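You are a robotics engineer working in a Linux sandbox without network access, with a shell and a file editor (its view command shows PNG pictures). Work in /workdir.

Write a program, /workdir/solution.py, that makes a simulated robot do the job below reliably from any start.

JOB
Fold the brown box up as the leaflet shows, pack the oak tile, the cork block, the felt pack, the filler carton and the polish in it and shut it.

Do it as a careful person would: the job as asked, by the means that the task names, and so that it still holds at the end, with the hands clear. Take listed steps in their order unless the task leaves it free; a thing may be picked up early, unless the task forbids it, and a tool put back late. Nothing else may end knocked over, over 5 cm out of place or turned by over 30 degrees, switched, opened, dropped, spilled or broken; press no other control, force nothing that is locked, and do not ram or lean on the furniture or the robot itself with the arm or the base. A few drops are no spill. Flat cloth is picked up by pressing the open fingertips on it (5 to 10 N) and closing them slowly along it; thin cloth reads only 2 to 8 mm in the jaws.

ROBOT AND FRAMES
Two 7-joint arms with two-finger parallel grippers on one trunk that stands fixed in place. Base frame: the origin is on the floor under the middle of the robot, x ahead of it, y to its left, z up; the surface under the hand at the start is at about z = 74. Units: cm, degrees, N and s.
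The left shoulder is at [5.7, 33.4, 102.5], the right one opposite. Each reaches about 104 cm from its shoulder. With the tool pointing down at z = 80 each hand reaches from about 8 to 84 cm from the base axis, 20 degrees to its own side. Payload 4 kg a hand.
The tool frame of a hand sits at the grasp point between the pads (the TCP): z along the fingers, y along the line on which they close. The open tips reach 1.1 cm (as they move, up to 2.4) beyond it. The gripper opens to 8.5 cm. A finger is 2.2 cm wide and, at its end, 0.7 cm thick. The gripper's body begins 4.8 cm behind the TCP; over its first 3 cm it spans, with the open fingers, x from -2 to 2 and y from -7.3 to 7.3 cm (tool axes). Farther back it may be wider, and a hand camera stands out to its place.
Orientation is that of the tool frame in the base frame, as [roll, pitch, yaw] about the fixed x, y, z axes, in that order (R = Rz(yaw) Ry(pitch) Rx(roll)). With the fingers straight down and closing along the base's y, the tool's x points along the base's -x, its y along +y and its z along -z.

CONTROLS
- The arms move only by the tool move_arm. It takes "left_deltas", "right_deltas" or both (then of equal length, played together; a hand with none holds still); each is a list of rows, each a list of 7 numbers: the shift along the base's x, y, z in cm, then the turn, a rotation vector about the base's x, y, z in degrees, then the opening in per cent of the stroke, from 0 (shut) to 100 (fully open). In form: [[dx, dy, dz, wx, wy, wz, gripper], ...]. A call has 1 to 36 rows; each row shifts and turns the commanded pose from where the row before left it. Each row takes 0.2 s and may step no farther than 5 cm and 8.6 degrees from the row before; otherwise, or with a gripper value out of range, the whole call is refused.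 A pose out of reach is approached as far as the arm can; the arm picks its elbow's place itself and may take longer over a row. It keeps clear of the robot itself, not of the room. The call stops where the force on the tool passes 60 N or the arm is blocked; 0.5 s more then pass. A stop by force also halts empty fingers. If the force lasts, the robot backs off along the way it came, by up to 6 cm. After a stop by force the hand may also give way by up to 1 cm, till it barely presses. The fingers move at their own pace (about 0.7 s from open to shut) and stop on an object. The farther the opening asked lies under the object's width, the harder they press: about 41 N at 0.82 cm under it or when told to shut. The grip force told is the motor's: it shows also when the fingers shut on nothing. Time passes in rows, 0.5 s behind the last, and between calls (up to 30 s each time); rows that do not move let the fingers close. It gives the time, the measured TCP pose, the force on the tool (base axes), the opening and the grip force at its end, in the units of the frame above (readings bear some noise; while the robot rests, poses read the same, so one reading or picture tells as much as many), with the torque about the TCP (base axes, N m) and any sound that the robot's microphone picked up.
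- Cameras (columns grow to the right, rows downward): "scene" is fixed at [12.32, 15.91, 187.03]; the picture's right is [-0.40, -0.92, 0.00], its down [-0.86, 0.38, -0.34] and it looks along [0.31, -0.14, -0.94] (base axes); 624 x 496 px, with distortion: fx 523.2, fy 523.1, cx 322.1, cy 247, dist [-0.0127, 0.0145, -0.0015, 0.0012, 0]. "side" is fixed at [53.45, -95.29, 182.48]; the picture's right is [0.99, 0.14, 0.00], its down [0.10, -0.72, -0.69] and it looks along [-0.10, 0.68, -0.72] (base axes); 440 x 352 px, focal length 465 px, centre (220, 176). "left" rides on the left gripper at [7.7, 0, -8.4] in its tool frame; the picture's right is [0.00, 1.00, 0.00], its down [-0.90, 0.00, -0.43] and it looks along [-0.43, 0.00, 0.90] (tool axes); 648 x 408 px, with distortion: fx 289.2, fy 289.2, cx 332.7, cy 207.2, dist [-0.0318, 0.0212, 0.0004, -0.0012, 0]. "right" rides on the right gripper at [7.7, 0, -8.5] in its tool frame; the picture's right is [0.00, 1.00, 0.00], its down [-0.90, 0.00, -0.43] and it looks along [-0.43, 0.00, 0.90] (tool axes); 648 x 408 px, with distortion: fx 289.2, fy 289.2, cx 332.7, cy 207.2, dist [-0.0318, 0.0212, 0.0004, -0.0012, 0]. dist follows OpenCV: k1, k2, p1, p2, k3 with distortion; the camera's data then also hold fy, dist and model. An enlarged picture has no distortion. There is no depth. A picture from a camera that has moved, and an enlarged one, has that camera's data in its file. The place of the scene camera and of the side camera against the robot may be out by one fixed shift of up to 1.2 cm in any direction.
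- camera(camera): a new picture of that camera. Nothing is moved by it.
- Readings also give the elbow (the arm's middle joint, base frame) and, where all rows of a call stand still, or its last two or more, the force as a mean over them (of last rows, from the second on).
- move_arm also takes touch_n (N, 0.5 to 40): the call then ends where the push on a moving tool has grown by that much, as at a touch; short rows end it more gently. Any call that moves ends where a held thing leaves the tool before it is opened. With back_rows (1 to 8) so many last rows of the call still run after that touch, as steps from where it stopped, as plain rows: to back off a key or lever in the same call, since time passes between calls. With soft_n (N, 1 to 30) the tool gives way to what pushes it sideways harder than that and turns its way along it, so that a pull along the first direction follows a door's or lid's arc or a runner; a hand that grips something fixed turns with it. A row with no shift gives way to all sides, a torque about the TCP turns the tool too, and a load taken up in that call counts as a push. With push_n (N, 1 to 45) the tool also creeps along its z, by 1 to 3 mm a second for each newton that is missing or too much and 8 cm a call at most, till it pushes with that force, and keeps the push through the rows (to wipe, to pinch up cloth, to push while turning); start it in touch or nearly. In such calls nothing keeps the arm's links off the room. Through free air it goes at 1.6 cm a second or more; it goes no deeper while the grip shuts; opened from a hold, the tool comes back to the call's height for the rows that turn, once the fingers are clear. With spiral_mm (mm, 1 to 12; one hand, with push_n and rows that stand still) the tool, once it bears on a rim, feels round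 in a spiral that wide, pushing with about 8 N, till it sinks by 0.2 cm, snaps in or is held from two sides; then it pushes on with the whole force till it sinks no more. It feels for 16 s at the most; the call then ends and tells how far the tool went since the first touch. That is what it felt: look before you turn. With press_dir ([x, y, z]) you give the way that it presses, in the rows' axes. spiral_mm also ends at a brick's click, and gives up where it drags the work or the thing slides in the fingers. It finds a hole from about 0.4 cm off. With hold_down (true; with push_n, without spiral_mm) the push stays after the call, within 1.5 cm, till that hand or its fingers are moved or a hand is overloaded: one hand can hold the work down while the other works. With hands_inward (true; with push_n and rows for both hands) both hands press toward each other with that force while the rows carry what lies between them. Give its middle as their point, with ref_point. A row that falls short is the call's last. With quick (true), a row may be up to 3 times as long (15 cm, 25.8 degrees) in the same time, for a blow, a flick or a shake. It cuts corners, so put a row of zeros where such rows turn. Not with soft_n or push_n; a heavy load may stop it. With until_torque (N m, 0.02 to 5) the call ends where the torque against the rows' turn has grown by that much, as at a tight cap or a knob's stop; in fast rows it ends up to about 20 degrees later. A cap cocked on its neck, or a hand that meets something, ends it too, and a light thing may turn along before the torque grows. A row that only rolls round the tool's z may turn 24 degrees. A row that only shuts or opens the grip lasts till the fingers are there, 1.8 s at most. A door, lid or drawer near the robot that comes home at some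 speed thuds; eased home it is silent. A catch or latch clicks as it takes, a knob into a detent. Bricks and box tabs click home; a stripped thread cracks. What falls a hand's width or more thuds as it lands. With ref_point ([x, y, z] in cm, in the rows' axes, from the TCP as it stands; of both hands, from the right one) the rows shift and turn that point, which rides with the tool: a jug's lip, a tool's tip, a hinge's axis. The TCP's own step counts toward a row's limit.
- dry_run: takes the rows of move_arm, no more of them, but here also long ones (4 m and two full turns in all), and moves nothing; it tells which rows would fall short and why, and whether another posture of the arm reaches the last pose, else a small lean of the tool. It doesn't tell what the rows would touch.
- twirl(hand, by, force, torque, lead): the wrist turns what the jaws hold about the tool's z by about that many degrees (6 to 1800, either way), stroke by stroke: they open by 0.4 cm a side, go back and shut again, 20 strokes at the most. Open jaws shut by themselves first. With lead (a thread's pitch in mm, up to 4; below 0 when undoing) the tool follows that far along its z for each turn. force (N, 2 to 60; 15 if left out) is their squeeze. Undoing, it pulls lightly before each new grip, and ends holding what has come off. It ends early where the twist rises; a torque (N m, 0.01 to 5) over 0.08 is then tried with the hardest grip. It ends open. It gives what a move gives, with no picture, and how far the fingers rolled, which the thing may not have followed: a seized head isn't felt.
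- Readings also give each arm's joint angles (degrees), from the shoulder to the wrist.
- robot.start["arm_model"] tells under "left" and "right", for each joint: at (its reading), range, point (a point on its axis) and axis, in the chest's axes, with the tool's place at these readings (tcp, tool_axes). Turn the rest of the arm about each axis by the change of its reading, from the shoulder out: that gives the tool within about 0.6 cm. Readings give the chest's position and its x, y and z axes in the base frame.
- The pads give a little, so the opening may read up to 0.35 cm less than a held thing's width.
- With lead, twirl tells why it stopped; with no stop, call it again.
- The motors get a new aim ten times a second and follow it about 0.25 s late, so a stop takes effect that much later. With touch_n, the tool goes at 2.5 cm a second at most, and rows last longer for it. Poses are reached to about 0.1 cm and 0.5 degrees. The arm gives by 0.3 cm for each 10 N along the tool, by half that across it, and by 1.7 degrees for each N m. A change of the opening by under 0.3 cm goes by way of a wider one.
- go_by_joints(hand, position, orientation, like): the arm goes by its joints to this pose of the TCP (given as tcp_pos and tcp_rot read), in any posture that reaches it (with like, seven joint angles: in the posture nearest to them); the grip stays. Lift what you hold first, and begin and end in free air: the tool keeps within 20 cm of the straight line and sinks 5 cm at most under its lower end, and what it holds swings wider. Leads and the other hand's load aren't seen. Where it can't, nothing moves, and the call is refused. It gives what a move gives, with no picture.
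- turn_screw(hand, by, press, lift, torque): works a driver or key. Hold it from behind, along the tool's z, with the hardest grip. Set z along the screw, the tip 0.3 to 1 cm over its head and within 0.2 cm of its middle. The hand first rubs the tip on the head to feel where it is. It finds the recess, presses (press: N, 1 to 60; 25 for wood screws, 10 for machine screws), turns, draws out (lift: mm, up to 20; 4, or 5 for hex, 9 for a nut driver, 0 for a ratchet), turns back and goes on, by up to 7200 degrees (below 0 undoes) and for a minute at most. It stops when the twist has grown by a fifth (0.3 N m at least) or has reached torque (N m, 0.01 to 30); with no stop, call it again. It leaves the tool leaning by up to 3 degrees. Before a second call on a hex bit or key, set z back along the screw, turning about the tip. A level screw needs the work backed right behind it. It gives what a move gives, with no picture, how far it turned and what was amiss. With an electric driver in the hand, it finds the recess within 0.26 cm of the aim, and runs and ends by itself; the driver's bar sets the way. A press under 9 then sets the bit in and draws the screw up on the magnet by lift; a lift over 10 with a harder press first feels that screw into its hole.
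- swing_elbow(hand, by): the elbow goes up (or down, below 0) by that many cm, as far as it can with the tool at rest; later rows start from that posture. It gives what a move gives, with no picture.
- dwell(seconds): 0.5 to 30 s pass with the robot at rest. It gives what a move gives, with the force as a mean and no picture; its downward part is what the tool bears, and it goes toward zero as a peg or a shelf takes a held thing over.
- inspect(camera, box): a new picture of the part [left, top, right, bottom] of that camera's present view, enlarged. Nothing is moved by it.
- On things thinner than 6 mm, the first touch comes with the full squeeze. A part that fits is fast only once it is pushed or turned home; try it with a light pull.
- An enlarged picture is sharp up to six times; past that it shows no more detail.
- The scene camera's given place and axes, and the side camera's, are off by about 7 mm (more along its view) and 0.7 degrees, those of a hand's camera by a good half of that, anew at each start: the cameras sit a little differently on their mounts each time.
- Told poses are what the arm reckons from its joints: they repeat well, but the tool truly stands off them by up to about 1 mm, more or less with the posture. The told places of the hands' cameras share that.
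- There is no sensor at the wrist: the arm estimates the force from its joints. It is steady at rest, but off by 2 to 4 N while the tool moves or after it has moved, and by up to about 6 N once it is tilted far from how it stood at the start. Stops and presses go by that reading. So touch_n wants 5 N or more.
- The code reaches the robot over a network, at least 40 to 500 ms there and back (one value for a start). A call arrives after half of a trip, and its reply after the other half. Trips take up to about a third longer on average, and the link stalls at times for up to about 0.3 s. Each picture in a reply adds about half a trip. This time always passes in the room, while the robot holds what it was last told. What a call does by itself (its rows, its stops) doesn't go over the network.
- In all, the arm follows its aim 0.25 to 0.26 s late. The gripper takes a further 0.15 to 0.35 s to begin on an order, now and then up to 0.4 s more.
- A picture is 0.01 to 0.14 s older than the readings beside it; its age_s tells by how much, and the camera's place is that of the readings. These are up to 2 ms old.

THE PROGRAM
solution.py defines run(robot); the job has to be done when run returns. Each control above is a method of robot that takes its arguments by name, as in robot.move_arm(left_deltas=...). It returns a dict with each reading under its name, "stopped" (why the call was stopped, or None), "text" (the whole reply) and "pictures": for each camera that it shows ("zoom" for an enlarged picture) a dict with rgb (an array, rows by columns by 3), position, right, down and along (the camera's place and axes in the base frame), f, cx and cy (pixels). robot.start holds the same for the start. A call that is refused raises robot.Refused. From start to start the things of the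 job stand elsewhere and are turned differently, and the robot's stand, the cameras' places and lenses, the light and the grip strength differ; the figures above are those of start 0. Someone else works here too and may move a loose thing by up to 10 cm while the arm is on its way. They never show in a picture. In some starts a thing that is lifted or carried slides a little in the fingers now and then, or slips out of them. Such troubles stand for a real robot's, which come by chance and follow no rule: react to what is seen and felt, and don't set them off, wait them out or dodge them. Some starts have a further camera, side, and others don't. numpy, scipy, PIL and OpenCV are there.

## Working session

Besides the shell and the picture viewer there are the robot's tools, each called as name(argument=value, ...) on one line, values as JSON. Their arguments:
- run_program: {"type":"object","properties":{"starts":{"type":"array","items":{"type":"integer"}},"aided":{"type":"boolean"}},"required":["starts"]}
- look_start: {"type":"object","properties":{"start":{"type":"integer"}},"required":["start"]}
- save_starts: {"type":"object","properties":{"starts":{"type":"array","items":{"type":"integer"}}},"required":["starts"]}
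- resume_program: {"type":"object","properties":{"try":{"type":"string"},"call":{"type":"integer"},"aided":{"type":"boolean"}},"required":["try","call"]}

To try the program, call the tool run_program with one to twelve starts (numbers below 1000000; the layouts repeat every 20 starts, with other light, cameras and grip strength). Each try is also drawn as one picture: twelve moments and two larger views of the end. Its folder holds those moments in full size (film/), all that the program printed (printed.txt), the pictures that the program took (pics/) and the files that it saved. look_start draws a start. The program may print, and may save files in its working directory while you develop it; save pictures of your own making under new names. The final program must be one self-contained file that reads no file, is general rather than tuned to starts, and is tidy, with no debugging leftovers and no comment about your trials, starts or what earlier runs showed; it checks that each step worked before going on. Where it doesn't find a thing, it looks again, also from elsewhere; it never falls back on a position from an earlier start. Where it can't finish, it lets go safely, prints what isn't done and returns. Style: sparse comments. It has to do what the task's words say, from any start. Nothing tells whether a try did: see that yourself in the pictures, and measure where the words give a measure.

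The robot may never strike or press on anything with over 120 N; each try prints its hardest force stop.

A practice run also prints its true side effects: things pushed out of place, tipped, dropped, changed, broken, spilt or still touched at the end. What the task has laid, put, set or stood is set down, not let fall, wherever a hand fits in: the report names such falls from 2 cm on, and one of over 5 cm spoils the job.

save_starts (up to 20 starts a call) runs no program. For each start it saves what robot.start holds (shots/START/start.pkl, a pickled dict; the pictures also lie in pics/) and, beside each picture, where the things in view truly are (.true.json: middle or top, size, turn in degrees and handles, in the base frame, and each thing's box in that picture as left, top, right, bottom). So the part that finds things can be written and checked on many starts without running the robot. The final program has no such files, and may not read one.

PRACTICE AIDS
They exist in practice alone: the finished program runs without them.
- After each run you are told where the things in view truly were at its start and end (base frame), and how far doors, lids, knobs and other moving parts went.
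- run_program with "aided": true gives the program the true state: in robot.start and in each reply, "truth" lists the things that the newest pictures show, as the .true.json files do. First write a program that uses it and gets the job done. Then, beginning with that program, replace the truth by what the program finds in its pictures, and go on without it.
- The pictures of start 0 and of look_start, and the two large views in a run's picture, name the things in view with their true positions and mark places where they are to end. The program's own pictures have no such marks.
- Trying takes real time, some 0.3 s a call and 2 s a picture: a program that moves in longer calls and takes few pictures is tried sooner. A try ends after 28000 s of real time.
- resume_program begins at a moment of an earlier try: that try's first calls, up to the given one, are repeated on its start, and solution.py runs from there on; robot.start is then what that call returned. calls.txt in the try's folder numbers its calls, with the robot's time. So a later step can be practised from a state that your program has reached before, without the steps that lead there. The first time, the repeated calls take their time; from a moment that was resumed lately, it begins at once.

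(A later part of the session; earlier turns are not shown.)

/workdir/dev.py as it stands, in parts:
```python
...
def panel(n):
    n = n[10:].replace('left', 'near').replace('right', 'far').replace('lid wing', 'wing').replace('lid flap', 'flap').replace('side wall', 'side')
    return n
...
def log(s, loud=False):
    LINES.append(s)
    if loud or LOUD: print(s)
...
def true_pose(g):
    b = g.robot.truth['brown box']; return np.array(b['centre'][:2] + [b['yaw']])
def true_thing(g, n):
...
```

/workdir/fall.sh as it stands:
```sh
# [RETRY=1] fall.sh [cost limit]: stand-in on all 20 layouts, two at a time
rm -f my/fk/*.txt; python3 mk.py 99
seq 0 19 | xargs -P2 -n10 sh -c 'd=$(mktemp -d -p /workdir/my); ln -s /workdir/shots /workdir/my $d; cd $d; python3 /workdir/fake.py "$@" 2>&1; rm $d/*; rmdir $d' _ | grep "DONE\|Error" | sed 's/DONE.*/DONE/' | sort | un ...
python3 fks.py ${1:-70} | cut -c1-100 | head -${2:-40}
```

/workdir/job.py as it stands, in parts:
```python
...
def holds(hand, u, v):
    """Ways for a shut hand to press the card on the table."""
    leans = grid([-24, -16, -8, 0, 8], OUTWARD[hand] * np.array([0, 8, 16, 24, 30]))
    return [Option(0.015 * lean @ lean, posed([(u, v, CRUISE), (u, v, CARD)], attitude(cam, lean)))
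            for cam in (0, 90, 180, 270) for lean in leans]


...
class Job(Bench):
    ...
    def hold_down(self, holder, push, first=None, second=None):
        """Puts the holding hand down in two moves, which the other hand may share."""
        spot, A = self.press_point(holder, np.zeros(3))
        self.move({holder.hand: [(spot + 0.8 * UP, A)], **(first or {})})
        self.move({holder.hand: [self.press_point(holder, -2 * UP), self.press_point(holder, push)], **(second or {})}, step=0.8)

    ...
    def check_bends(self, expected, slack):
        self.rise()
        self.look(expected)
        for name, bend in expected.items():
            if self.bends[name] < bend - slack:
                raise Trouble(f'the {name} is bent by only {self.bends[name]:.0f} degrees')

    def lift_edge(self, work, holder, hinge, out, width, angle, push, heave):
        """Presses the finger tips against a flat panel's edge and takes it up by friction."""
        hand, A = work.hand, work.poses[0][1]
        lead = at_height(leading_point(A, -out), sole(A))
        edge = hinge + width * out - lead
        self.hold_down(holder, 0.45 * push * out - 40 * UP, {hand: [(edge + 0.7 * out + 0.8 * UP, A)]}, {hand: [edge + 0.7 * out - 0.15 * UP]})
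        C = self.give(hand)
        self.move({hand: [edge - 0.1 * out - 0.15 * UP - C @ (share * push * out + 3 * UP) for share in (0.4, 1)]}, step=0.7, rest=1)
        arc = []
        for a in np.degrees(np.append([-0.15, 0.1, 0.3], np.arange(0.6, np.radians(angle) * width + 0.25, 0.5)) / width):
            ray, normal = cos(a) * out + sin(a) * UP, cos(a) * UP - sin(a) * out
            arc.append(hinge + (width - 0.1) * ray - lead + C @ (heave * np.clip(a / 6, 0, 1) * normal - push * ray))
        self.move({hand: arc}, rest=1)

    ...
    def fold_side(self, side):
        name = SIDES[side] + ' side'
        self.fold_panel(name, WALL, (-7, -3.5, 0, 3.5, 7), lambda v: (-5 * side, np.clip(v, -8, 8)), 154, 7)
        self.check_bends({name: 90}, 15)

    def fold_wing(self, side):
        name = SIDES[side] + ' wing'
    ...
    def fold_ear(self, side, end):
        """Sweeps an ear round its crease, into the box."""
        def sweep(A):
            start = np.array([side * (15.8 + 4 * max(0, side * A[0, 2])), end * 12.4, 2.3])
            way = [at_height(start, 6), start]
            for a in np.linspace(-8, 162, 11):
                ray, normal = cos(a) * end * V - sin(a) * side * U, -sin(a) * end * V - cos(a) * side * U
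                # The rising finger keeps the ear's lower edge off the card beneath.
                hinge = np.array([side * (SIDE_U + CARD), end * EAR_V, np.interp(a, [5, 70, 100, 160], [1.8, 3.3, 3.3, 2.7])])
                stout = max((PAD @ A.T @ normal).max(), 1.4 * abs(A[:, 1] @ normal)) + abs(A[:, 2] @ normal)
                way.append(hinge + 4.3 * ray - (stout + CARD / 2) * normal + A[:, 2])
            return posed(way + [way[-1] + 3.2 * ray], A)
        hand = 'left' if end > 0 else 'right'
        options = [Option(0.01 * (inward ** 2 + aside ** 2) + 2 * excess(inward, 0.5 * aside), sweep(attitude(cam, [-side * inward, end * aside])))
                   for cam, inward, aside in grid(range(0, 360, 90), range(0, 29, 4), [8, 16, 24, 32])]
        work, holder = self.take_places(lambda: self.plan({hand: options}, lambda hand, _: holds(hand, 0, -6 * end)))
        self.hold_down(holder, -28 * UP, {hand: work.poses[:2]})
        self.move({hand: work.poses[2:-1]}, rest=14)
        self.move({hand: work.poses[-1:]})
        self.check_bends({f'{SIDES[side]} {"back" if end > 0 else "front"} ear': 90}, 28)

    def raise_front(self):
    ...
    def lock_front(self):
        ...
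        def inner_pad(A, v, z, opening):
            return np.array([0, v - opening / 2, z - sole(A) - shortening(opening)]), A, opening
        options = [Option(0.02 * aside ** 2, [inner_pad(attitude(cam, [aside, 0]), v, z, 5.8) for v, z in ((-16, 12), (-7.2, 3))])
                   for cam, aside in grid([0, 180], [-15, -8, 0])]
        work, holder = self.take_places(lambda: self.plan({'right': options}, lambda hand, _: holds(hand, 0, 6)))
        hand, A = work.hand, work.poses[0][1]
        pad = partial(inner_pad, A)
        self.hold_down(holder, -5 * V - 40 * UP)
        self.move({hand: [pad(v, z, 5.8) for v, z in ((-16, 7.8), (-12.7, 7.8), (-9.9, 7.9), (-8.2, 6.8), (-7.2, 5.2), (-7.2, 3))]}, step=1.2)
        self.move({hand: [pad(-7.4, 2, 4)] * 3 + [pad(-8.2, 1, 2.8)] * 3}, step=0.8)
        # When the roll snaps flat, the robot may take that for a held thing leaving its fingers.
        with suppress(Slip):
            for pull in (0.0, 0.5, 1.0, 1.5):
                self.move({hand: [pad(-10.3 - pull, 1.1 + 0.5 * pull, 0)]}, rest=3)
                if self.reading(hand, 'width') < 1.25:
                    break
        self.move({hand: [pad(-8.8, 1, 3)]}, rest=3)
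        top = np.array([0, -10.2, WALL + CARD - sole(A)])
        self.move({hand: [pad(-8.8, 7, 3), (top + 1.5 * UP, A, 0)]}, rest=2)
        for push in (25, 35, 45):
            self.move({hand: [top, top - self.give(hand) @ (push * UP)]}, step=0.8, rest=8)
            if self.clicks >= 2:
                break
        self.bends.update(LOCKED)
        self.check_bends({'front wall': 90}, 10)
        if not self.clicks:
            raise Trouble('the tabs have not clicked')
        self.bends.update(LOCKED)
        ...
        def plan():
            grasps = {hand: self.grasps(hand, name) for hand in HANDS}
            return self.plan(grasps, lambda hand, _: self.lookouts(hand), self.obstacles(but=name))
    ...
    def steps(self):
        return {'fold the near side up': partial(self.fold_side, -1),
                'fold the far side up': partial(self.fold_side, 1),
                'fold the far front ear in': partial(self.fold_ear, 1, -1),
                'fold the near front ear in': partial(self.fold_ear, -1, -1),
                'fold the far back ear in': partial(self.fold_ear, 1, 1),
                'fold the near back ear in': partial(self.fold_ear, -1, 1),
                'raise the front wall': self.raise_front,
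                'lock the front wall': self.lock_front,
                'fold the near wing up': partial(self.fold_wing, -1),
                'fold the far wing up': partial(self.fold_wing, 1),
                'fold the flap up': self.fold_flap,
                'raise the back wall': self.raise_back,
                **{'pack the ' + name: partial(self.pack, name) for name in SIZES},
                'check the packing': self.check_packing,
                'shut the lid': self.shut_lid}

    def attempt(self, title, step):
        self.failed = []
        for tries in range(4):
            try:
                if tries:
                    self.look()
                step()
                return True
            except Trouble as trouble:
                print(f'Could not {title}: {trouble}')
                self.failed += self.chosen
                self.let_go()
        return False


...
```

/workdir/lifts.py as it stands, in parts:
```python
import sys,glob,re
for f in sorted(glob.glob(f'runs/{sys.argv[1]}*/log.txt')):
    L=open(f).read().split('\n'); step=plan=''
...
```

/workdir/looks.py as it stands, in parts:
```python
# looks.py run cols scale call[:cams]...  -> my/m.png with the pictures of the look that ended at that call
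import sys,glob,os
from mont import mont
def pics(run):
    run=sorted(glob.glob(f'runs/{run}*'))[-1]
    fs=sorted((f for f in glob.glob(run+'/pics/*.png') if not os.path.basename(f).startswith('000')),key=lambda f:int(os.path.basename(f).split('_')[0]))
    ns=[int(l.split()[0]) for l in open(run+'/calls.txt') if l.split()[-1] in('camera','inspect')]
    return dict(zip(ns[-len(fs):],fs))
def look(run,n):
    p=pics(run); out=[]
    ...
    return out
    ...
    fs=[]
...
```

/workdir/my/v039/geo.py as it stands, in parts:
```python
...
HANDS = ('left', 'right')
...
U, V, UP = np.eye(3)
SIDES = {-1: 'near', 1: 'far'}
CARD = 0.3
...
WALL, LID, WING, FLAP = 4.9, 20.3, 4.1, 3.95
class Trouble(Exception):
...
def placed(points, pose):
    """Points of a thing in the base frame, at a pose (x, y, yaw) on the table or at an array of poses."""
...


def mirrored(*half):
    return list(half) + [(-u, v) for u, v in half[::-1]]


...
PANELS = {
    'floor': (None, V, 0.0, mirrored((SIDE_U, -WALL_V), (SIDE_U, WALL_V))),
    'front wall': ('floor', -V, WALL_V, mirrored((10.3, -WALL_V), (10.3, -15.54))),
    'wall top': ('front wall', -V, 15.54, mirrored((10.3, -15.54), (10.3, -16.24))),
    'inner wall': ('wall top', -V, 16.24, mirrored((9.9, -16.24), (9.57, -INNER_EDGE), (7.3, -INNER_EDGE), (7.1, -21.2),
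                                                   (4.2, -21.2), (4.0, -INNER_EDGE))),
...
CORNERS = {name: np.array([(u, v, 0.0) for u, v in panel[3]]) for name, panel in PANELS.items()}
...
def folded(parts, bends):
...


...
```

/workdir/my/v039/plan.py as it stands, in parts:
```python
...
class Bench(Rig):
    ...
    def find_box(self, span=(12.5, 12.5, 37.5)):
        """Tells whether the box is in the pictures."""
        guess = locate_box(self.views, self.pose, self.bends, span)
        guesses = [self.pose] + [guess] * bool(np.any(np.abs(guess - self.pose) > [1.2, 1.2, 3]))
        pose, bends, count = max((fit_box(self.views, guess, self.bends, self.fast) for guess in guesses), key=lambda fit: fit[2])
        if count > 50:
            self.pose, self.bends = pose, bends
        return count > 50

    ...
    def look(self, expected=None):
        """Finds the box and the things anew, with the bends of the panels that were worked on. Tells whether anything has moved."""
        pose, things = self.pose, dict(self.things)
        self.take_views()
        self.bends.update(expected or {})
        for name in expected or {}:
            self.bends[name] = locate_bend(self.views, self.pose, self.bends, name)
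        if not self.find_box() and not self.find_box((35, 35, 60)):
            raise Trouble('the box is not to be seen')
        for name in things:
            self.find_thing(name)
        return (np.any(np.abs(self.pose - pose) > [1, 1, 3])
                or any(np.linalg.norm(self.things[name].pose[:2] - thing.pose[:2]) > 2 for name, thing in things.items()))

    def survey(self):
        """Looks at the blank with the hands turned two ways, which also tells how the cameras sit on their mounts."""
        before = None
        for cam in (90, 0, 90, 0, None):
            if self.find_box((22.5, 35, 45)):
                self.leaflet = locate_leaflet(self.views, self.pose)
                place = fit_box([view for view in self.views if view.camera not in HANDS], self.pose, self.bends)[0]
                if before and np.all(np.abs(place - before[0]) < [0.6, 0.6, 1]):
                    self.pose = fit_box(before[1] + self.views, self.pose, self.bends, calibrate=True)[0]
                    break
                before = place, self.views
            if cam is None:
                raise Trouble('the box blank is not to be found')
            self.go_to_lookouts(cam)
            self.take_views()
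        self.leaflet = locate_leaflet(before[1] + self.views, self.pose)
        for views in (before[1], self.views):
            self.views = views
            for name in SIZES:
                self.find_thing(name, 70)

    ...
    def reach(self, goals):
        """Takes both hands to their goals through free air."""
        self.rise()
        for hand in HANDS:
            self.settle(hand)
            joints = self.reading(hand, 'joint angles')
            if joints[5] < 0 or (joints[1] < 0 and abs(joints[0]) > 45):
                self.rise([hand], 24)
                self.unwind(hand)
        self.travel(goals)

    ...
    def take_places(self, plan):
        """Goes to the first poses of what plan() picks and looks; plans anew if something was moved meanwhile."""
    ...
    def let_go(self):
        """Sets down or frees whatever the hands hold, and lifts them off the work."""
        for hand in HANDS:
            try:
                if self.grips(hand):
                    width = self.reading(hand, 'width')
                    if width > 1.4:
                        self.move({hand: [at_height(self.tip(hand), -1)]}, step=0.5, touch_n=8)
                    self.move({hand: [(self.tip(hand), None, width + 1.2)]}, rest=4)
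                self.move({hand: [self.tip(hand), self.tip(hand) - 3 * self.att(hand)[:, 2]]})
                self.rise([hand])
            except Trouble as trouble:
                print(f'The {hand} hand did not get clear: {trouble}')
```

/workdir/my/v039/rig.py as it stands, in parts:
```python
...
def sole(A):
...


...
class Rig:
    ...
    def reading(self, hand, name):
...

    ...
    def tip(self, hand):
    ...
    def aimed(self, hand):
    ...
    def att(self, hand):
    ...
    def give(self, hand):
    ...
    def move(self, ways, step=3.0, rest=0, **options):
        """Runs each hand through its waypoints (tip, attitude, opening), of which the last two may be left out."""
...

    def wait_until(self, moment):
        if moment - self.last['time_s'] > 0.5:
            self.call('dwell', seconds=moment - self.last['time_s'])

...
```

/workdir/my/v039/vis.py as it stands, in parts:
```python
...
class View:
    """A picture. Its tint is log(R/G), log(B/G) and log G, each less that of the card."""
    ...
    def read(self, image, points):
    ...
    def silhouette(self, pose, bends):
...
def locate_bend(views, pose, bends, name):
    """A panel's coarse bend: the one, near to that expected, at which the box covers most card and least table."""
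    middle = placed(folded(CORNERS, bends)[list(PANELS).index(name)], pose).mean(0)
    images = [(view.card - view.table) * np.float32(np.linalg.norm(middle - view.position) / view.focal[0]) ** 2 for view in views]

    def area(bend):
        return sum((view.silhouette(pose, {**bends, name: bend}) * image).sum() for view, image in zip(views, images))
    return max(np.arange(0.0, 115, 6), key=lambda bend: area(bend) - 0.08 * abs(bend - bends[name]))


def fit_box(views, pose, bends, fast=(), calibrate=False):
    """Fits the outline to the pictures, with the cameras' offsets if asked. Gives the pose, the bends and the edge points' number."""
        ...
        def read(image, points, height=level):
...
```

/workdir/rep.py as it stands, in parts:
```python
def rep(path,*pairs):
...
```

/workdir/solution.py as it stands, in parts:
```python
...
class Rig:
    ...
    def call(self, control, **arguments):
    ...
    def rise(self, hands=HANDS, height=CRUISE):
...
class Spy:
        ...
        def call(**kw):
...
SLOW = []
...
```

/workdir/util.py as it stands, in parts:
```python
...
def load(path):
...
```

```bash
cd /workdir && cat rep.py
python3 - <<'E'
from rep import rep
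rep('rig.py','''    def wait_until(self, moment):''','''    def persist(self, ways, **options):
        """Moves with card between the fingers, and goes on where the robot takes the card's giving way for a lost grip."""
        ends = {hand: ways.get(hand, [(self.aimed(hand), self.att(hand))])[-1:] for hand in HANDS}
        for ways in (ways, ends, ends):
            with suppress(Slip):
                return self.move(ways, **options)

    def wait_until(self, moment):''')
rep('job.py','''        self.move({hand: [pad(v, z, 5.8) for v, z in ((-16, 7.8), (-12.7, 7.8), (-9.9, 7.9), (-8.2, 6.8), (-7.2, 5.2), (-7.2, 3))]}, step=1.2)
        self.move({hand: [pad(-7.4, 2, 4)] * 3 + [pad(-8.2, 1, 2.8)] * 3}, step=0.8)
        # When the roll snaps flat, the robot may take that for a held thing leaving its fingers.
        with suppress(Slip):
            for pull in (0.0, 0.5, 1.0, 1.5):
                self.move({hand: [pad(-10.3 - pull, 1.1 + 0.5 * pull, 0)]}, rest=3)
                if self.reading(hand, 'width') < 1.25:
                    break
        self.move({hand: [pad(-8.8, 1, 3)]}, rest=3)
        top = np.array([0, -10.2, WALL + CARD - sole(A)])
        self.move({hand: [pad(-8.8, 7, 3), (top + 1.5 * UP, A, 0)]}, rest=2)
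''','''        self.move({hand: [pad(v, z, 5.8) for v, z in ((-16.5, 6.5), (-13, 6.5), (-10.2, 6.9), (-8.2, 6.3), (-7.2, 5.2), (-7.2, 3))]}, step=1.2)
        self.persist({hand: [pad(-7.4, 2, 4)] * 3 + [pad(-8.2, 1, 2.8)] * 3}, step=0.8)
        for pull in (0.0, 0.5, 1.0, 1.5):
            self.persist({hand: [pad(-10.3 - pull, 1.1 + 0.5 * pull, 0)]}, rest=3)
            if self.reading(hand, 'width') < 1.25:
                break
        self.persist({hand: [pad(-8.8, 1, 3)]}, rest=3)
        self.persist({hand: [pad(-8.8, 7, 3)]})
        top = np.array([0, -10.2, WALL + CARD - sole(A)])
        self.move({hand: [(top + 1.5 * UP, A, 0)]}, rest=2)
''','''        self.hold_down(holder, 0.45 * push * out - 40 * UP, {hand: [(edge + 0.7 * out + 0.8 * UP, A)]}, {hand: [edge + 0.7 * out - 0.15 * UP]})
        C = self.give(hand)
        self.move({hand: [edge - 0.1 * out - 0.15 * UP - C @ (share * push * out + 3 * UP) for share in (0.4, 1)]}, step=0.7, rest=1)
''','''        C = self.give(hand)
        grounded = edge - (0.15 + 4 * C[2, 2]) * UP
        self.hold_down(holder, 0.45 * push * out - 40 * UP, {hand: [(edge + 0.7 * out + 0.8 * UP, A)]}, {hand: [grounded + 0.7 * out]})
        self.move({hand: [grounded - 0.5 * out, grounded - 0.1 * out - C @ (push * out)]}, step=0.7, rest=1)
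''','''        hand = 'left' if end > 0 else 'right'
''','','''        work, holder = self.take_places(lambda: self.plan({hand: options}, lambda hand, _: holds(hand, 0, -6 * end)))
        self.hold_down(holder, -28 * UP, {hand: work.poses[:2]})
        self.move({hand: work.poses[2:-1]}, rest=14)
        self.move({hand: work.poses[-1:]})
''','''        work, holder = self.take_places(lambda: self.plan(
            dict.fromkeys(HANDS, options), lambda hand, _: holds(hand, 0, -6 * end) + holds(hand, -6 * side, 3 * end)))
        self.hold_down(holder, -28 * UP, {work.hand: work.poses[:2]})
        self.move({work.hand: work.poses[2:-1]}, rest=14)
        self.move({work.hand: work.poses[-1:]})
''')
rep('plan.py','''        for hand in HANDS:
            try:''','''        for hand in sorted(HANDS, key=lambda hand: -self.tip(hand)[2] - 5 * self.reading(hand, 'width')):
            try:''','''lifts them off the work."""''','''lifts them off the work, the one that holds it down last."""')
E
sh fall.sh 200 20; for i in $(seq 0 19); do for k in 3 4 5 6; do grep -A1 "^== $k " my/fk/$i.txt | tail -1 | sed "s/^/$i $k/"; done; done | grep -E "^(5|19) |[34] plan l|[56] plan r|\[-?6,-?3,9" | head -30
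```

```text
def rep(path,*pairs):
    s=open(path).read()
    for a,b in zip(pairs[::2],pairs[1::2]):
        assert s.count(a)==1,(s.count(a),a)
        s=s.replace(a,b)
    open(path,'w').write(s)
     20 DONE
4 5 LEAF 0.4
5 0 BIGJOINT 86
5 4 LIMIT {'r4'}
8 19 LIMIT {'r7'}
8 19 LIMIT {'r7'}
13 16 TROUBLE slide [-6.  0.  0.]
14 12 LIMIT {'l6'}
14 12 LIMIT {'l6'}
16 2 TROUBLE slide [-2. -0. -0.]
19 0 BIGJOINT 121
5 3 plan r c1 [15.8,-12.4,6]A(0;-0,-8) sw32 + l c1 [0,6,9]A(180;-8,-0) sw32 gap3.7
5 4 plan r c78 [-17.6,-12.4,6]A(-90;28,-32) sw12 + l c1 [0,6,9]A(180;-0,8) sw32 gap5.8
5 5 plan l c2 [16.1,12.4,6]A(180;-4,8) sw32 + r c6 [0,-6,9]A(-90;8,-16) sw32 gap4.4
5 6 plan l c1 [-15.8,12.4,6]A(180;-0,8) sw32 + r c3 [0,-6,9]A(0;8,-0) sw32 gap3.7
19 3 plan r c5 [15.8,-12.4,6]A(180;-0,-16) sw32 + l c2 [0,6,9]A(0;-0,8) sw32 gap3.7
19 4 plan r c19 [-16.6,-12.4,6]A(180;12,-8) sw32 + l c4 [0,6,9]A(90;-0,8) sw32 gap3.2
19 5 plan l c1 [15.8,12.4,6]A(90;-0,8) sw32 + r c1 [0,-6,9]A(180;-0,-8) sw32 gap3.5
19 6 plan l c3 [-16.3,12.4,6]A(90;8,16) sw32 + r c1 [0,-6,9]A(180;-0,-8) sw32 gap4.2  File "<stdin>", line 51
    try:''','''lifts them off the work."""''','''lifts them off the work, the one that holds it down last."""')
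                                              ^
SyntaxError: unterminated triple-quoted string literal (detected at line 51)
```

```bash
cd /workdir && grep -c persist rig.py job.py; cat > my/e1.py <<'E'
import sys; sys.path.insert(0,'.')
from rep import rep
rep('rig.py','''    def wait_until(self, moment):''','''    def persist(self, ways, **options):
        """Moves with card between the fingers, and goes on where the robot takes the card's giving way for a lost grip."""
        ends = {hand: ways.get(hand, [(self.aimed(hand), self.att(hand))])[-1:] for hand in HANDS}
        for ways in (ways, ends, ends):
            with suppress(Slip):
                return self.move(ways, **options)

    def wait_until(self, moment):''')
rep('job.py','''        self.move({hand: [pad(v, z, 5.8) for v, z in ((-16, 7.8), (-12.7, 7.8), (-9.9, 7.9), (-8.2, 6.8), (-7.2, 5.2), (-7.2, 3))]}, step=1.2)
        self.move({hand: [pad(-7.4, 2, 4)] * 3 + [pad(-8.2, 1, 2.8)] * 3}, step=0.8)
        # When the roll snaps flat, the robot may take that for a held thing leaving its fingers.
        with suppress(Slip):
            for pull in (0.0, 0.5, 1.0, 1.5):
                self.move({hand: [pad(-10.3 - pull, 1.1 + 0.5 * pull, 0)]}, rest=3)
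                if self.reading(hand, 'width') < 1.25:
                    break
        self.move({hand: [pad(-8.8, 1, 3)]}, rest=3)
        top = np.array([0, -10.2, WALL + CARD - sole(A)])
        self.move({hand: [pad(-8.8, 7, 3), (top + 1.5 * UP, A, 0)]}, rest=2)
''','''        self.move({hand: [pad(v, z, 5.8) for v, z in ((-16.5, 6.5), (-13, 6.5), (-10.2, 6.9), (-8.2, 6.3), (-7.2, 5.2), (-7.2, 3))]}, step=1.2)
        self.persist({hand: [pad(-7.4, 2, 4)] * 3 + [pad(-8.2, 1, 2.8)] * 3}, step=0.8)
        for pull in (0.0, 0.5, 1.0, 1.5):
            self.persist({hand: [pad(-10.3 - pull, 1.1 + 0.5 * pull, 0)]}, rest=3)
            if self.reading(hand, 'width') < 1.25:
                break
        self.persist({hand: [pad(-8.8, 1, 3)]}, rest=3)
        self.persist({hand: [pad(-8.8, 7, 3)]})
        top = np.array([0, -10.2, WALL + CARD - sole(A)])
        self.move({hand: [(top + 1.5 * UP, A, 0)]}, rest=2)
''','''        self.hold_down(holder, 0.45 * push * out - 40 * UP, {hand: [(edge + 0.7 * out + 0.8 * UP, A)]}, {hand: [edge + 0.7 * out - 0.15 * UP]})
        C = self.give(hand)
        self.move({hand: [edge - 0.1 * out - 0.15 * UP - C @ (share * push * out + 3 * UP) for share in (0.4, 1)]}, step=0.7, rest=1)
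''','''        C = self.give(hand)
        grounded = edge - (0.15 + 4 * C[2, 2]) * UP
        self.hold_down(holder, 0.45 * push * out - 40 * UP, {hand: [(edge + 0.7 * out + 0.8 * UP, A)]}, {hand: [grounded + 0.7 * out]})
        self.move({hand: [grounded - 0.5 * out, grounded - 0.1 * out - C @ (push * out)]}, step=0.7, rest=1)
''','''        hand = 'left' if end > 0 else 'right'
''','','''        work, holder = self.take_places(lambda: self.plan({hand: options}, lambda hand, _: holds(hand, 0, -6 * end)))
        self.hold_down(holder, -28 * UP, {hand: work.poses[:2]})
        self.move({hand: work.poses[2:-1]}, rest=14)
        self.move({hand: work.poses[-1:]})
''','''        work, holder = self.take_places(lambda: self.plan(
            dict.fromkeys(HANDS, options), lambda hand, _: holds(hand, 0, -6 * end) + holds(hand, -6 * side, 3 * end)))
        self.hold_down(holder, -28 * UP, {work.hand: work.poses[:2]})
        self.move({work.hand: work.poses[2:-1]}, rest=14)
        self.move({work.hand: work.poses[-1:]})
''')
rep('plan.py','''        for hand in HANDS:
            try:''','''        for hand in sorted(HANDS, key=lambda hand: -self.tip(hand)[2] - 5 * self.reading(hand, 'width')):
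            try:''','lifts them off the work.','lifts them off the work, the one that holds it down last.')
E
python3 my/e1.py && sh fall.sh 200 20; for i in $(seq 0 19); do for k in 3 4 5 6; do grep -A1 "^== $k " my/fk/$i.txt | tail -1 | sed "s/^/$i $k/"; done; done | grep -E "^(5|19) 4|[34] plan l|[56] plan r|\[-?6,-?3,9" | head -30
```

```text
rig.py:0
job.py:0
     20 DONE
4 5 LEAF 0.4
5 0 BIGJOINT 86
5 4 l c4 [-16.1,-12.4,6]A(180;4,-8) sw32 + r c19 [6,-3,9]A(-0;8,-16) sw52 gap1.7
8 19 LIMIT {'r7'}
8 19 LIMIT {'r7'}
13 16 TROUBLE slide [-6.  0.  0.]
16 2 TROUBLE slide [-2. -0. -0.]
19 0 BIGJOINT 121
0 3 plan r c1 [15.8,-12.4,6]A(0;-0,-8) sw32 + l c1 [-6,-3,9]A(180;-8,-0) sw32 gap6.3
0 4 plan l c1 [-15.8,-12.4,6]A(180;-0,-8) sw32 + r c2 [6,-3,9]A(-0;8,-8) sw32 gap3.2
1 3 plan r c1 [15.8,-12.4,6]A(0;-0,-8) sw32 + l c2 [-6,-3,9]A(180;-8,8) sw32 gap6.7
1 6 plan l c1 [-15.8,12.4,6]A(180;-0,8) sw32 + r c2 [6,3,9]A(-0;8,-8) sw32 gap6.7
2 3 plan r c1 [15.8,-12.4,6]A(0;-0,-8) sw32 + l c2 [-6,-3,9]A(180;-8,8) sw32 gap6.7
2 6 plan l c1 [-15.8,12.4,6]A(180;-0,8) sw32 + r c3 [6,3,9]A(0;8,-0) sw32 gap5.9
3 3 plan r c1 [15.8,-12.4,6]A(0;-0,-8) sw32 + l c1 [-6,-3,9]A(180;-8,-0) sw32 gap6.3
3 4 plan l c1 [-15.8,-12.4,6]A(180;-0,-8) sw32 + r c2 [6,-3,9]A(-0;8,-8) sw32 gap3.0
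4 3 plan r c1 [15.8,-12.4,6]A(0;-0,-8) sw32 + l c1 [-6,-3,9]A(180;-8,-0) sw32 gap6.3
4 4 plan l c1 [-15.8,-12.4,6]A(180;-0,-8) sw32 + r c6 [6,-3,9]A(-0;8,-8) sw52 gap3.4
5 3 plan r c1 [15.8,-12.4,6]A(0;-0,-8) sw32 + l c1 [-6,-3,9]A(180;-8,-0) sw32 gap6.3
5 4 plan l c4 [-16.1,-12.4,6]A(180;4,-8) sw32 + r c19 [6,-3,9]A(-0;8,-16) sw52 gap1.7
5 5 plan r c1 [15.8,12.4,6]A(0;-0,8) sw32 + l c1 [-6,3,9]A(180;-8,-0) sw32 gap3.5
5 6 plan l c1 [-15.8,12.4,6]A(180;-0,8) sw32 + r c1 [6,3,9]A(0;8,-0) sw32 gap6.3
6 3 plan r c2 [15.8,-12.4,6]A(0;-0,-8) sw32 + l c1 [-6,-3,9]A(180;-8,-0) sw32 gap6.0
7 3 plan r c1 [16.1,-12.4,6]A(-0;-4,-8) sw32 + l c2 [-6,-3,9]A(180;-8,8) sw32 gap5.6
7 6 plan r c2 [-15.8,12.4,6]A(90;-0,8) sw32 + l c7 [6,3,9]A(0;8,-0) sw32 gap3.2
8 3 plan r c1 [15.8,-12.4,6]A(0;-0,-8) sw32 + l c1 [-6,-3,9]A(180;-8,-0) sw32 gap6.3
8 4 plan l c1 [-15.8,-12.4,6]A(180;-0,-8) sw32 + r c2 [6,-3,9]A(-0;8,-8) sw32 gap3.2
8 5 plan l c5 [16.1,12.4,6]A(-90;-4,8) sw32 + r c6 [-6,3,9]A(180;-8,-8) sw32 gap3.4
8 6 plan l c3 [-15.8,12.4,6]A(180;-0,8) sw32 + r c5 [6,3,9]A(0;8,-0) sw32 gap6.3
9 3 plan r c1 [15.8,-12.4,6]A(0;-0,-8) sw32 + l c1 [-6,-3,9]A(180;-8,-0) sw32 gap6.3
9 5 plan l c5 [16.1,12.4,6]A(-90;-4,8) sw32 + r c2 [-6,3,9]A(180;-8,-8) sw32 gap3.4
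9 6 plan l c3 [-15.8,12.4,6]A(180;-0,8) sw32 + r c5 [6,3,9]A(0;8,-0) sw32 gap6.3
10 3 plan r c3 [15.8,-12.4,6]A(0;-0,-16) sw32 + l c1 [-6,-3,9]A(180;-8,-0) sw32 gap6.7
11 3 plan r c1 [15.8,-12.4,6]A(0;-0,-8) sw32 + l c2 [-6,-3,9]A(180;-8,8) sw32 gap6.7
11 6 plan l c2 [-15.8,12.4,6]A(180;-0,8) sw32 + r c3 [6,3,9]A(0;8,-0) sw32 gap5.7
13 3 plan r c1 [15.8,-12.4,6]A(0;-0,-8) sw32 + l c2 [-6,-3,9]A(180;-8,8) sw32 gap6.7
14 3 plan r c2 [15.8,-12.4,6]A(90;-0,-8) sw32 + l c6 [-6,-3,9]A(180;-8,8) sw32 gap4.2
14 6 plan l c2 [-15.8,12.4,6]A(180;-0,8) sw32 + r c2 [6,3,9]A(-0;8,-8) sw32 gap6.6
```

```bash
cd /workdir && cat my/t7.py | head -30; cat util.py | head -30
```

```text
import sys; sys.path.insert(0,'.')
exec(open('geo.py').read()+open('vis.py').read())
from util import load,pickle
import looks
L={n:(pickle.loads(s),pickle.loads(t)) for n,s,t in pickle.load(open('runs/040_start23/looks.pkl','rb'))}
for n,cam,name in ((22,'left','cork block'),(47,'right','polish'),(76,'right','polish')):
    S,T=L[n]; f=[f for f in looks.look('040',n) if cam in f][0]; v=View(cam,load(f),S['offsets']); t=T[name]
    p=np.array(t['centre'][:2]+[t['yaw']]); q,sc=locate_thing(v,name,SIZES[name],p,0,t['centre'][2]-TABLE-SIZES[name][2]/2); print(name,(q-p).round(2),round(sc,2))
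import json,glob,numpy as np,cv2,pickle
from PIL import Image
def load(path):
    c=json.load(open(path[:-4]+'.json')); c['rgb']=np.array(Image.open(path).convert('RGB')); return c
def project(c,P):
    P=np.asarray(P,float)-np.array(c['position'])
    z=P@np.array(c['along']); x=P@np.array(c['right'])/z; y=P@np.array(c['down'])/z
    if c.get('dist') is not None:
        k1,k2,p1,p2,k3=c['dist']; r2=x*x+y*y; s=1+k1*r2+k2*r2*r2+k3*r2**3
        x,y=x*s+2*p1*x*y+p2*(r2+2*x*x), y*s+p1*(r2+2*y*y)+2*p2*x*y
    return np.stack([c['f']*x+c['cx'],c.get('fy',c['f'])*y+c['cy']],-1)
def rect(c,o,yaw,ur,vr,res,z=74.3):
    a=np.radians(yaw); ex=np.array([np.cos(a),np.sin(a),0]); ey=np.array([-np.sin(a),np.cos(a),0])
    U,V=np.meshgrid(np.arange(ur[1],ur[0],-res),np.arange(vr[1],vr[0],-res),indexing='ij')
    P=np.array([o[0],o[1],z])+U[...,None]*ex+V[...,None]*ey
    m=project(c,P).astype(np.float32)
    return cv2.remap(c['rgb'],m[...,0],m[...,1],cv2.INTER_LINEAR)
def truth(s):
    t={}
    for f in glob.glob(f'shots/{s}/pics/*.true.json'):
        for th in json.load(open(f))['things']: t[th['name']]=th
    return t
```

```bash
cd /workdir && cat > my/off.py <<'E'
import sys,glob; sys.path.insert(0,'.')
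exec(open('geo.py').read()+open('vis.py').read())
from util import load,pickle
import looks
def panel(n): return n[10:].replace('left', 'near').replace('right', 'far').replace('lid wing', 'wing').replace('lid flap', 'flap').replace('side wall', 'side')
def all_looks(run):
    d=sorted(glob.glob(f'runs/{run}*'))[-1]
    return {n:(pickle.loads(s),pickle.loads(t)) for n,s,t in pickle.load(open(d+'/looks.pkl','rb'))}
def views(run,n,S): return [View(f.split('_')[-1][:-4],load(f),S['offsets']) for f in looks.look(run,n)][-len(S['offsets']):]
def tbends(T): return {panel(n):x['now'] for n,x in T.items() if 'now' in x}
def tpose(T): b=T['brown box']; return np.array(b['centre'][:2]+[b['yaw']])
def stepcalls(run):
    d=sorted(glob.glob(f'runs/{run}*'))[-1]
    return {int(l.split()[1]):int(l.split('#')[1].split()[0]) for l in open(d+'/log.txt') if l.startswith('==')}
E
cat > my/t8.py <<'E'
exec(open('my/off.py').read())
for run in ('041_start25','041_start33','041_start30'):
    L=all_looks(run); C=stepcalls(run)
    for k,name in ((3,'far front ear'),(4,'near front ear'),(6,'near back ear')):
      for n in (min(m for m in L if m>C[k]),C[k+1]):
        S,T=L[n]; V_=views(run,n,S); pose=tpose(T); bends=S['bends']
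        for pose in ([tpose(T)]+[S['pose']]*(np.abs(S['pose']-pose).max()>1).item()):
            middle = placed(folded(CORNERS, bends)[list(PANELS).index(name)], pose).mean(0)
            images = [(view.card - view.table) * np.float32(np.linalg.norm(middle - view.position) / view.focal[0]) ** 2 for view in V_]
            a=np.array([sum((view.silhouette(pose, {**bends, name: b}) * image).sum() for view, image in zip(V_, images)) for b in (-60,-40,-20,0,20,40,60,90)])
            print(run[-2:],n,len(V_),name,round(tbends(T)[name]),(a-a[-1]).round())
E
python3 my/t8.py; awk '/^== 0/{f=1} /^== 1/{f=0} f' runs/041_start34/log.txt | cut -c1-150 | grep -v "let_go\|plan" | head -30
```

```text
25 52 4 far front ear -42 [ -8.  14. -13. -24. -21. -14.  -7.   0.]
25 61 4 far front ear 93 [-46. -37. -34. -25. -21. -14.  -7.   0.]
25 66 4 near front ear -41 [30. 38.  8. -5. -1. -0. -0.  0.]
25 82 4 near front ear -16 [-48. -20.  14.   2.   1.   0.   0.   0.]
25 82 4 near front ear -16 [-22. -23. -24. -14.  -7.  -2.  -1.   0.]
25 101 4 near back ear -41 [-2.  6. -1.  0.  0.  0.  0.  0.]
25 110 4 near back ear 94 [-33. -26. -10.   0.   0.   0.   0.   0.]
33 52 4 far front ear -42 [  1.  15. -10. -25. -29. -21. -12.   0.]
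33 61 4 far front ear 93 [-38. -34. -28. -24. -29. -21. -11.   0.]
33 67 4 near front ear -41 [ 2. 11. -2. -2.  0.  0.  0.  0.]
33 76 4 near front ear 91 [-18. -17.  -9.  -3.  -1.   0.   0.   0.]
33 97 4 near back ear -41 [-8.  5. -6. -3.  0.  0.  0.  0.]
33 106 4 near back ear 93 [-30. -25. -17.  -4.  -0.  -0.   0.   0.]
30 58 4 far front ear -39 [  4.  34.   1. -20. -21. -15.  -8.   0.]
30 67 4 far front ear 93 [-58. -55. -48. -32. -24. -16.  -8.   0.]
30 73 4 near front ear -40 [-14.   1.  -6.   0.   0.   0.   0.   0.]
30 82 4 near front ear 91 [-31. -26. -18.  -5.  -4.  -3.  -1.   0.]
30 102 4 near back ear -40 [ 1. 18.  5. -3.  1.  0.  0.  0.]
30 111 4 near back ear 93 [-26. -24. -21. -16. -11.  -7.  -4.   0.]
== 0 find the box #0 t0
 #1 t7 travel l:[0,22.1,18] F[1,0,-0] r:[-0,-10,18] F[0,2,2] box[0.3,-0.1,-0.7,0] 
 elbow left 7->32.0 q[21,22,-13,100,6,59,37]
 #7 t18 travel l:[0,22,18] F[1,-1,-1] r:[-0,-9.9,18] F[-1,1,1] box[-0,-0.2,-0.2,0] 
 elbow left 16->32.0 q[7,25,-33,99,16,61,-62]
 elbow right 17->32.0 q[-2,30,-28,89,15,64,-14]
 #14 t29 travel l:[-0,21.9,18] F[-0,0,-1] r:[0,-10,18] F[-1,0,1] box[-0.3,0.1,-0.5,0] 
 elbow left 52->32.0 q[-14,46,-79,98,46,76,-1]
 elbow right 51->32.0 q[-21,48,-72,88,46,78,52]
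 #21 t40 travel l:[-0.1,22.1,18] F[-0,-0,-1] r:[-0,-10.1,18] F[1,2,2] box[-0.1,-0.2,-0.3,0] 
 elbow left 16->32.0 q[7,25,-33,99,15,60,-62]
 elbow right 16->32.0 q[-1,30,-27,89,15,64,-13]
TROUBLE #27 the box blank is not to be found
 look #33 err[0.3,0,0.5]
 #34 t57 travel l:[-6,22,18.1] F[2,-0,-1] r:[-6,-10.1,18] F[-2,0,1] 
 elbow left 49->32.0 q[-11,42,-80,105,44,73,-8]
 elbow right 48->32.0 q[-28,42,-76,100,43,73,48]
 #41 t68 travel l:[6.1,22,18] F[0,1,-0] r:[6,-10,18] F[0,1,2] box[-0.1,-0.2,-0.2,0] 
 elbow left 20->32.0 q[3,31,-34,90,19,65,-58]
 #47 t77 travel l:[-6,22,18] F[0,0,-2] r:[-6.1,-10,18] F[0,2,2] box[-0.2,0,-0.6,0] 
 elbow left 47->32.0 q[-11,40,-78,105,42,71,-6]
 #53 t86 travel l:[6,21.9,18] F[-1,-1,-1] r:[6,-9.9,18.1] F[-1,0,1] box[-0.1,-0.2,-0.2,0] 
 elbow left 20->32.0 q[3,31,-34,91,19,64,-58]
TROUBLE #58 the box blank is not to be found
 look #64 err[0.3,0,0.6]
 #65 t101 travel l:[-6.1,21.9,18] F[-0,-0,-1] r:[-6,-10,18] F[-0,2,1] 
 elbow left 47->32.0 q[-10,40,-78,105,42,71,-7]
 #71 t110 travel l:[-6,22,18] F[1,-0,-2] r:[-5.9,-9.9,18.1] F[-0,-1,-0] box[-0,-0.3,-0.2,0] 
 elbow left 16->32.0 q[8,21,-38,106,15,58,-69]
 elbow right 17->32.0 q[-9,25,-36,100,16,60,-16]
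```

```bash
cd /workdir && cat > my/t9.py <<'E'
exec(open('my/off.py').read())
run='041_start34'; L=all_looks(run)
for n in sorted(L)[:4]:
    S,T=L[n]; V_=views(run,n,S); t=tpose(T)
    p,_,c=fit_box(V_,S['pose'],S['bends']); q,_,d=fit_box([v for v in V_ if v.camera not in HANDS],p,S['bends'])
    print(n,[v.camera for v in V_],(p-t).round(1),c,(q-t).round(1),d,[(fit_box([v],p,S['bends'])[0]-t).round(1).tolist() for v in V_])
E
python3 my/t9.py; grep -h "MOVED" runs/041_start{25,30,35}/log.txt runs/035*/log.txt | cut -c1-160 | sed 's/ [NF][fb]e=[-0-9/]*//g'
```

```text
6 ['scene', 'right', 'left', 'side'] [-0.   0.2  0.2] 259 [0.9 0.4 0.5] 150 [[-0.5, -1.2, 0.5], [-0.0, 0.2, 0.5], [-0.2, 0.1, -0.1], [0.9, 0.4, 0.5]]
13 ['scene', 'right', 'left', 'side'] [0.3 0.  0.5] 234 [-0.3 -1.3 -0.8] 143 [[-0.5, -1.2, 0.5], [0.3, 0.0, 0.5], [-0.4, -0.1, -0.5], [0.9, 0.4, 0.5]]
20 ['scene', 'right', 'left', 'side'] [0.  0.2 0.3] 256 [ 1.2 -0.7  0.5] 155 [[-0.5, -1.2, 0.5], [-0.0, 0.2, 0.5], [-0.2, 0.1, -0.1], [0.8, 0.4, 0.5]]
27 ['scene', 'right', 'left', 'side'] [0.3 0.  0.5] 249 [-0.2 -1.3 -1.8] 145 [[-0.5, -1.2, 0.5], [0.3, 0.0, 0.4], [-0.4, -0.1, -0.5], [0.9, 0.4, 0.5]]
 MOVED #61 err[-0.1,0.1,0.2] Fs=92/89 fil[-1,3.6,-2.4] no-fel
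 MOVED #66 err[-0.1,0.1,0.1] no-pol
 MOVED #82 err[-0.1,0.1,-0.5] no-fil
 MOVED #309 err[-0.1,-0,0.3] bw=27/31 lid=3/-2 Ns=90/85 cor[1,-7.8,-83.6] no-pol
 MOVED #318 err[-0,-0,0.3] bw=27/31 lid=3/-2 Ns=90/85 no-pol
 MOVED #370 err[-0,0.1,-0.1] cor[-0.7,0.5,-2.7]
 MOVED #91 err[0.1,0,0] Fs=96/93 fel[0.1,0.2,-6] fil[-2.3,1.6,-31]
 MOVED #105 err[0.1,0.1,0.1] no-pol
 MOVED #40 err[-0,-0,0.3] no-pol
 MOVED #233 err[-0,0.1,-0.4] wt=86/95 iw=90/84
```

```bash
cd /workdir && grep -h " slid" runs/041*/log.txt; awk '/^== 13/{f=1} /^== 15/{f=0} f' runs/041_start30/log.txt | sed 's/ bw=[-0-9/]*//g; s/ lid=[-0-9/]*//g; s/ Ns=[-0-9/]*//g' | cut -c1-170 | head -50
```

```text
 slid [-0.1,0,0] true [0.3,0,-0.1] tilt 0
 slid [0,0.1,-0] true [0,0.2,0.1] tilt 0
 slid [0.2,0,0] true [-0,-0,-0] tilt 0
 slid [0,0,0] true [-0.2,-0.1,-0] tilt 0
 slid [-0.1,-0,-0] true [-0.1,-0,0] tilt 0
 slid [0.3,0,0] true [0.2,0.1,-0] tilt 0
 slid [0,0.1,0] true [0,0.3,0.2] tilt 0
 slid [-0.1,-0,-0] true [-0.1,0,-0.1] tilt 0
 slid [0,0,0] true [0.1,-0,-0] tilt 0
 slid [-0.3,-0,-0] true [-0.1,-0,0.1] tilt 0
 slid [0.2,-0,-0] true [0.2,-0,0] tilt 0
 slid [-0,-0.1,-0] true [-0,-0.1,-0] tilt 0
 slid [0.3,0,0] true [-0.1,0,-0.1] tilt 0
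 slid [0.2,0,0] true [-0.1,0.1,-0.1] tilt 0
 slid [-0.1,-0,-0] true [-0.4,0,-0.1] tilt 0
== 13 pack the oak tile #290 t540
 plan l c2 [-3.1,45.6,6.1]A(-31;-0,-0) sw32 + r c5 [0,-18,18]A(90;-0,-0) sw32 gap7.3
 plan l c2 [-3.1,45.6,6.1]A(-31;-0,-0) sw32 + r c5 [0,-18,18]A(90;-0,-0) sw32 gap7.3
 #291 t548 travel l:[-3.2,45.6,6.1] F[2,1,-2] w6.59/0 r:[0.1,-18,18] F[0,0,-0] flap=33 
 elbow left 53->32.0 q[-23,69,-57,51,52,80,28]
 look #296 err[-0,0.1,-0.1] Fbe=95/88
 #297 t555 pick_up l:[-3,45.9,2.6] F[-1,1,-1] w6.59/0 
 #298 t557 pick_up l:[-3.1,45.9,0.1] F[-0,2,0] w6.59/0 
 #299 t559 pick_up l:[-3,45.9,0.1] F[0,2,-0] w4.40/25 
 #300 t561 rise l:[-3,46,9] F[-2,1,-2] w4.40/26 
SOUND #301 thud
STOP #301 stopped in row 9 (left hand): the held thing left the tool; the commanded pose is now the measured one
 #301 t563 travel l:[-3.4,35.1,18] F[2,-1,-3] w3.66/0 r:[0.1,-18.2,18] F[-0,-1,-0] 
TROUBLE #301 stopped in row 9 (left hand): the held thing left the tool; the commanded pose is now the measured one
 #302 t565 let_go l:[-3.4,35.4,21] F[1,0,-1] w3.66/0 
 #303 t566 let_go r:[0.1,-18,21] F[-1,-1,-2] 
 look #307 err[-0,0.1,-0.2] Fbe=95/88
 plan l c2 [-6,22,18]A(-90;-0,-0) sw32 + r c6 [0,-10,18]A(90;-0,-0) sw32 gap12.5
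 #308 t572 travel l:[-6,22.3,18.1] F[0,1,-1] r:[-0,-9.9,17.9] F[0,0,0] 
 look #312 err[-0.1,0,-0] flap=30/33 Fbe=95/88
 plan l c3 [-6,44,18]A(-90;-0,-0) sw32 + r c7 [0,-32,18]A(90;-0,-0) sw32 gap55.7
 #313 t578 travel l:[-6,44.3,18] F[-1,3,-0] r:[-0,-31.9,18] F[1,-0,0] box[0.1,-0,0,0] 
 look #317 err[-0.1,0.1,-0.2] Fbe=95/88
 plan l c1 [-3.2,44.1,6.1]A(-44;-0,-0) sw32 + r c10 [6,-18,18]A(90;-0,-0) sw32 gap7.7
 plan l c1 [-3.2,44.1,6.1]A(-44;-0,-0) sw32 + r c10 [6,-18,18]A(90;-0,-0) sw32 gap7.7
 #318 t586 travel l:[-3.4,44.4,6.1] F[2,1,-2] w6.62/0 r:[6,-17.9,18] F[1,-1,1] box[0.1,-0.1,0.2,0] 
 look #322 err[-0.1,0.1,-0.1] Fbe=95/88
 #323 t591 pick_up l:[-3.1,44.4,2.6] F[-0,1,0] w6.62/0 
 #324 t592 pick_up l:[-3.1,44.4,0.1] F[-0,-1,0] w6.62/0 
 #325 t595 pick_up l:[-3.1,44.4,0.1] F[0,0,-0] w4.40/28 
 #326 t596 rise l:[-3.3,44.6,9] F[-1,-0,-1] w4.40/27 
 #327 t600 travel l:[-4.5,4.3,7.4] F[1,2,-1] w4.40/27 r:[6,-18,18] F[1,-1,0] 
 look #331 err[-0,0.1,-0.1] Fbe=95/88
 slid [0.3,0,0] true [0.2,0.1,-0] tilt 0
 #332 t604 put_in l:[-4.9,4.4,3.4] F[-1,0,-0] w4.40/27 
 #333 t607 put_in l:[-4.8,4.4,0.4] F[0,1,3] w4.40/27 
 #334 t609 put_in l:[-4.9,4.7,0.4] F[-0,1,-2] w5.07/0 
 #335 t610 put_in l:[-4.9,4.7,3.3] F[-0,-2,-0] w5.07/0 
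 #336 t612 rise l:[-5,4.9,11.9] F[-1,2,-2] w5.07/0 
 look #340 err[-0,0.1,-0] Fbe=95/88
== 14 pack the cork block #340 t612
 plan l c6 [-16.9,45.3,6.1]A(-16;-0,-0) sw32 + r c5 [0,-26,18]A(90;-0,-0) sw32 gap7.1
 plan l c6 [-16.9,45.3,6.1]A(-16;-0,-0) sw32 + r c5 [0,-26,18]A(90;-0,-0) sw32 gap7.1
 #341 t620 travel l:[-17,45.6,6.1] F[-1,2,-1] w6.29/0 r:[0,-26,18] F[1,1,-0] box[0.1,-0.1,0,0] 
 look #345 err[-0,0.1,-0.1] Fbe=95/88
 #346 t624 pick_up l:[-16.9,45.9,2.5] F[0,3,-0] w6.29/0 
 #347 t626 pick_up l:[-17,45.9,0] F[-1,2,-0] w6.29/0 
 #348 t628 pick_up l:[-17,45.9,0] F[-0,2,-0] w4.22/34 
 #349 t630 rise l:[-17.2,46.2,9] F[-0,1,-2] w4.22/34 
 #350 t635 travel l:[0,-3,7.4] F[-0,0,-1] w4.22/34 r:[0.1,-26,18] F[1,0,1] 
```

```bash
cd /workdir && cat > my/e2.py <<'E'
import sys; sys.path.insert(0,'.')
from rep import rep
rep('vis.py','''    return max(np.arange(0.0, 115, 6), key=lambda bend: area(bend) - 0.08 * abs(bend - bends[name]))''',
'''    return max(np.arange(-60.0 * name.endswith(' ear'), 115, 6), key=lambda bend: area(bend) - min(0.08 * abs(bend - bends[name]), 4))''')
rep('plan.py','''        self.bends.update(expected or {})
        for name in expected or {}:
            self.bends[name] = locate_bend(self.views, self.pose, self.bends, name)
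        if not self.find_box() and not self.find_box((35, 35, 60)):
            raise Trouble('the box is not to be seen')
''','''        for _ in range(2):
            guess = self.pose
            self.bends.update(expected or {})
            for name in expected or {}:
                self.bends[name] = locate_bend(self.views, self.pose, self.bends, name)
            if not self.find_box() and not self.find_box((35, 35, 60)):
                raise Trouble('the box is not to be seen')
            if not differ(self.pose, guess):
                break
''','''        return (np.any(np.abs(self.pose - pose) > [1, 1, 3])
                or any(np.linalg.norm(self.things[name].pose[:2] - thing.pose[:2]) > 2 for name, thing in things.items()))''',
'''        return differ(self.pose, pose) or any(differ(self.things[name].pose, thing.pose, 1.7, np.inf) for name, thing in things.items())''',
'''[guess] * bool(np.any(np.abs(guess - self.pose) > [1.2, 1.2, 3]))''','''[guess] * differ(guess, self.pose, 1.2)''',
'''if view.camera not in HANDS], self.pose, self.bends)[0]
                if before and np.all(np.abs(place - before[0]) < [0.6, 0.6, 1]):''','''if view.camera == 'scene'], self.pose, self.bends)[0]
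                if before and not differ(place, before[0], 0.6, 1):''')
rep('geo.py','''def mirrored(*half):''','''def differ(pose, other, shift=1.0, angle=3.0):
    return bool(np.any(np.abs(pose - other) > [shift, shift, angle]))


def mirrored(*half):''')
rep('job.py','''        self.check_bends({name: 90}, 15)
''','''        self.check_bends({name: 90}, 15)
        self.bends.update({f'{SIDES[side]} {end} ear': -40 for end in ('front', 'back')})
''','''for tries in range(4):''','''for tries in range(5):''')
E
python3 my/e2.py && python3 mk.py 8 041_start24 8 && sed -i 's/^CALL0=.*/CALL0=136/' solution.py && python3 - <<'E'
s=open('solution.py').read()
s+='''
_a=Job.attempt
def _att(g,t,s):
    g.call('dwell',seconds=0.5); g.rise(['right'],16); g.look(); return _a(g,t,s)
Job.attempt=_att
SLOW.append(('lock_front',6))
'''
open('solution.py','w').write(s)
E
```

```text
resume runs/041_start24 123
```

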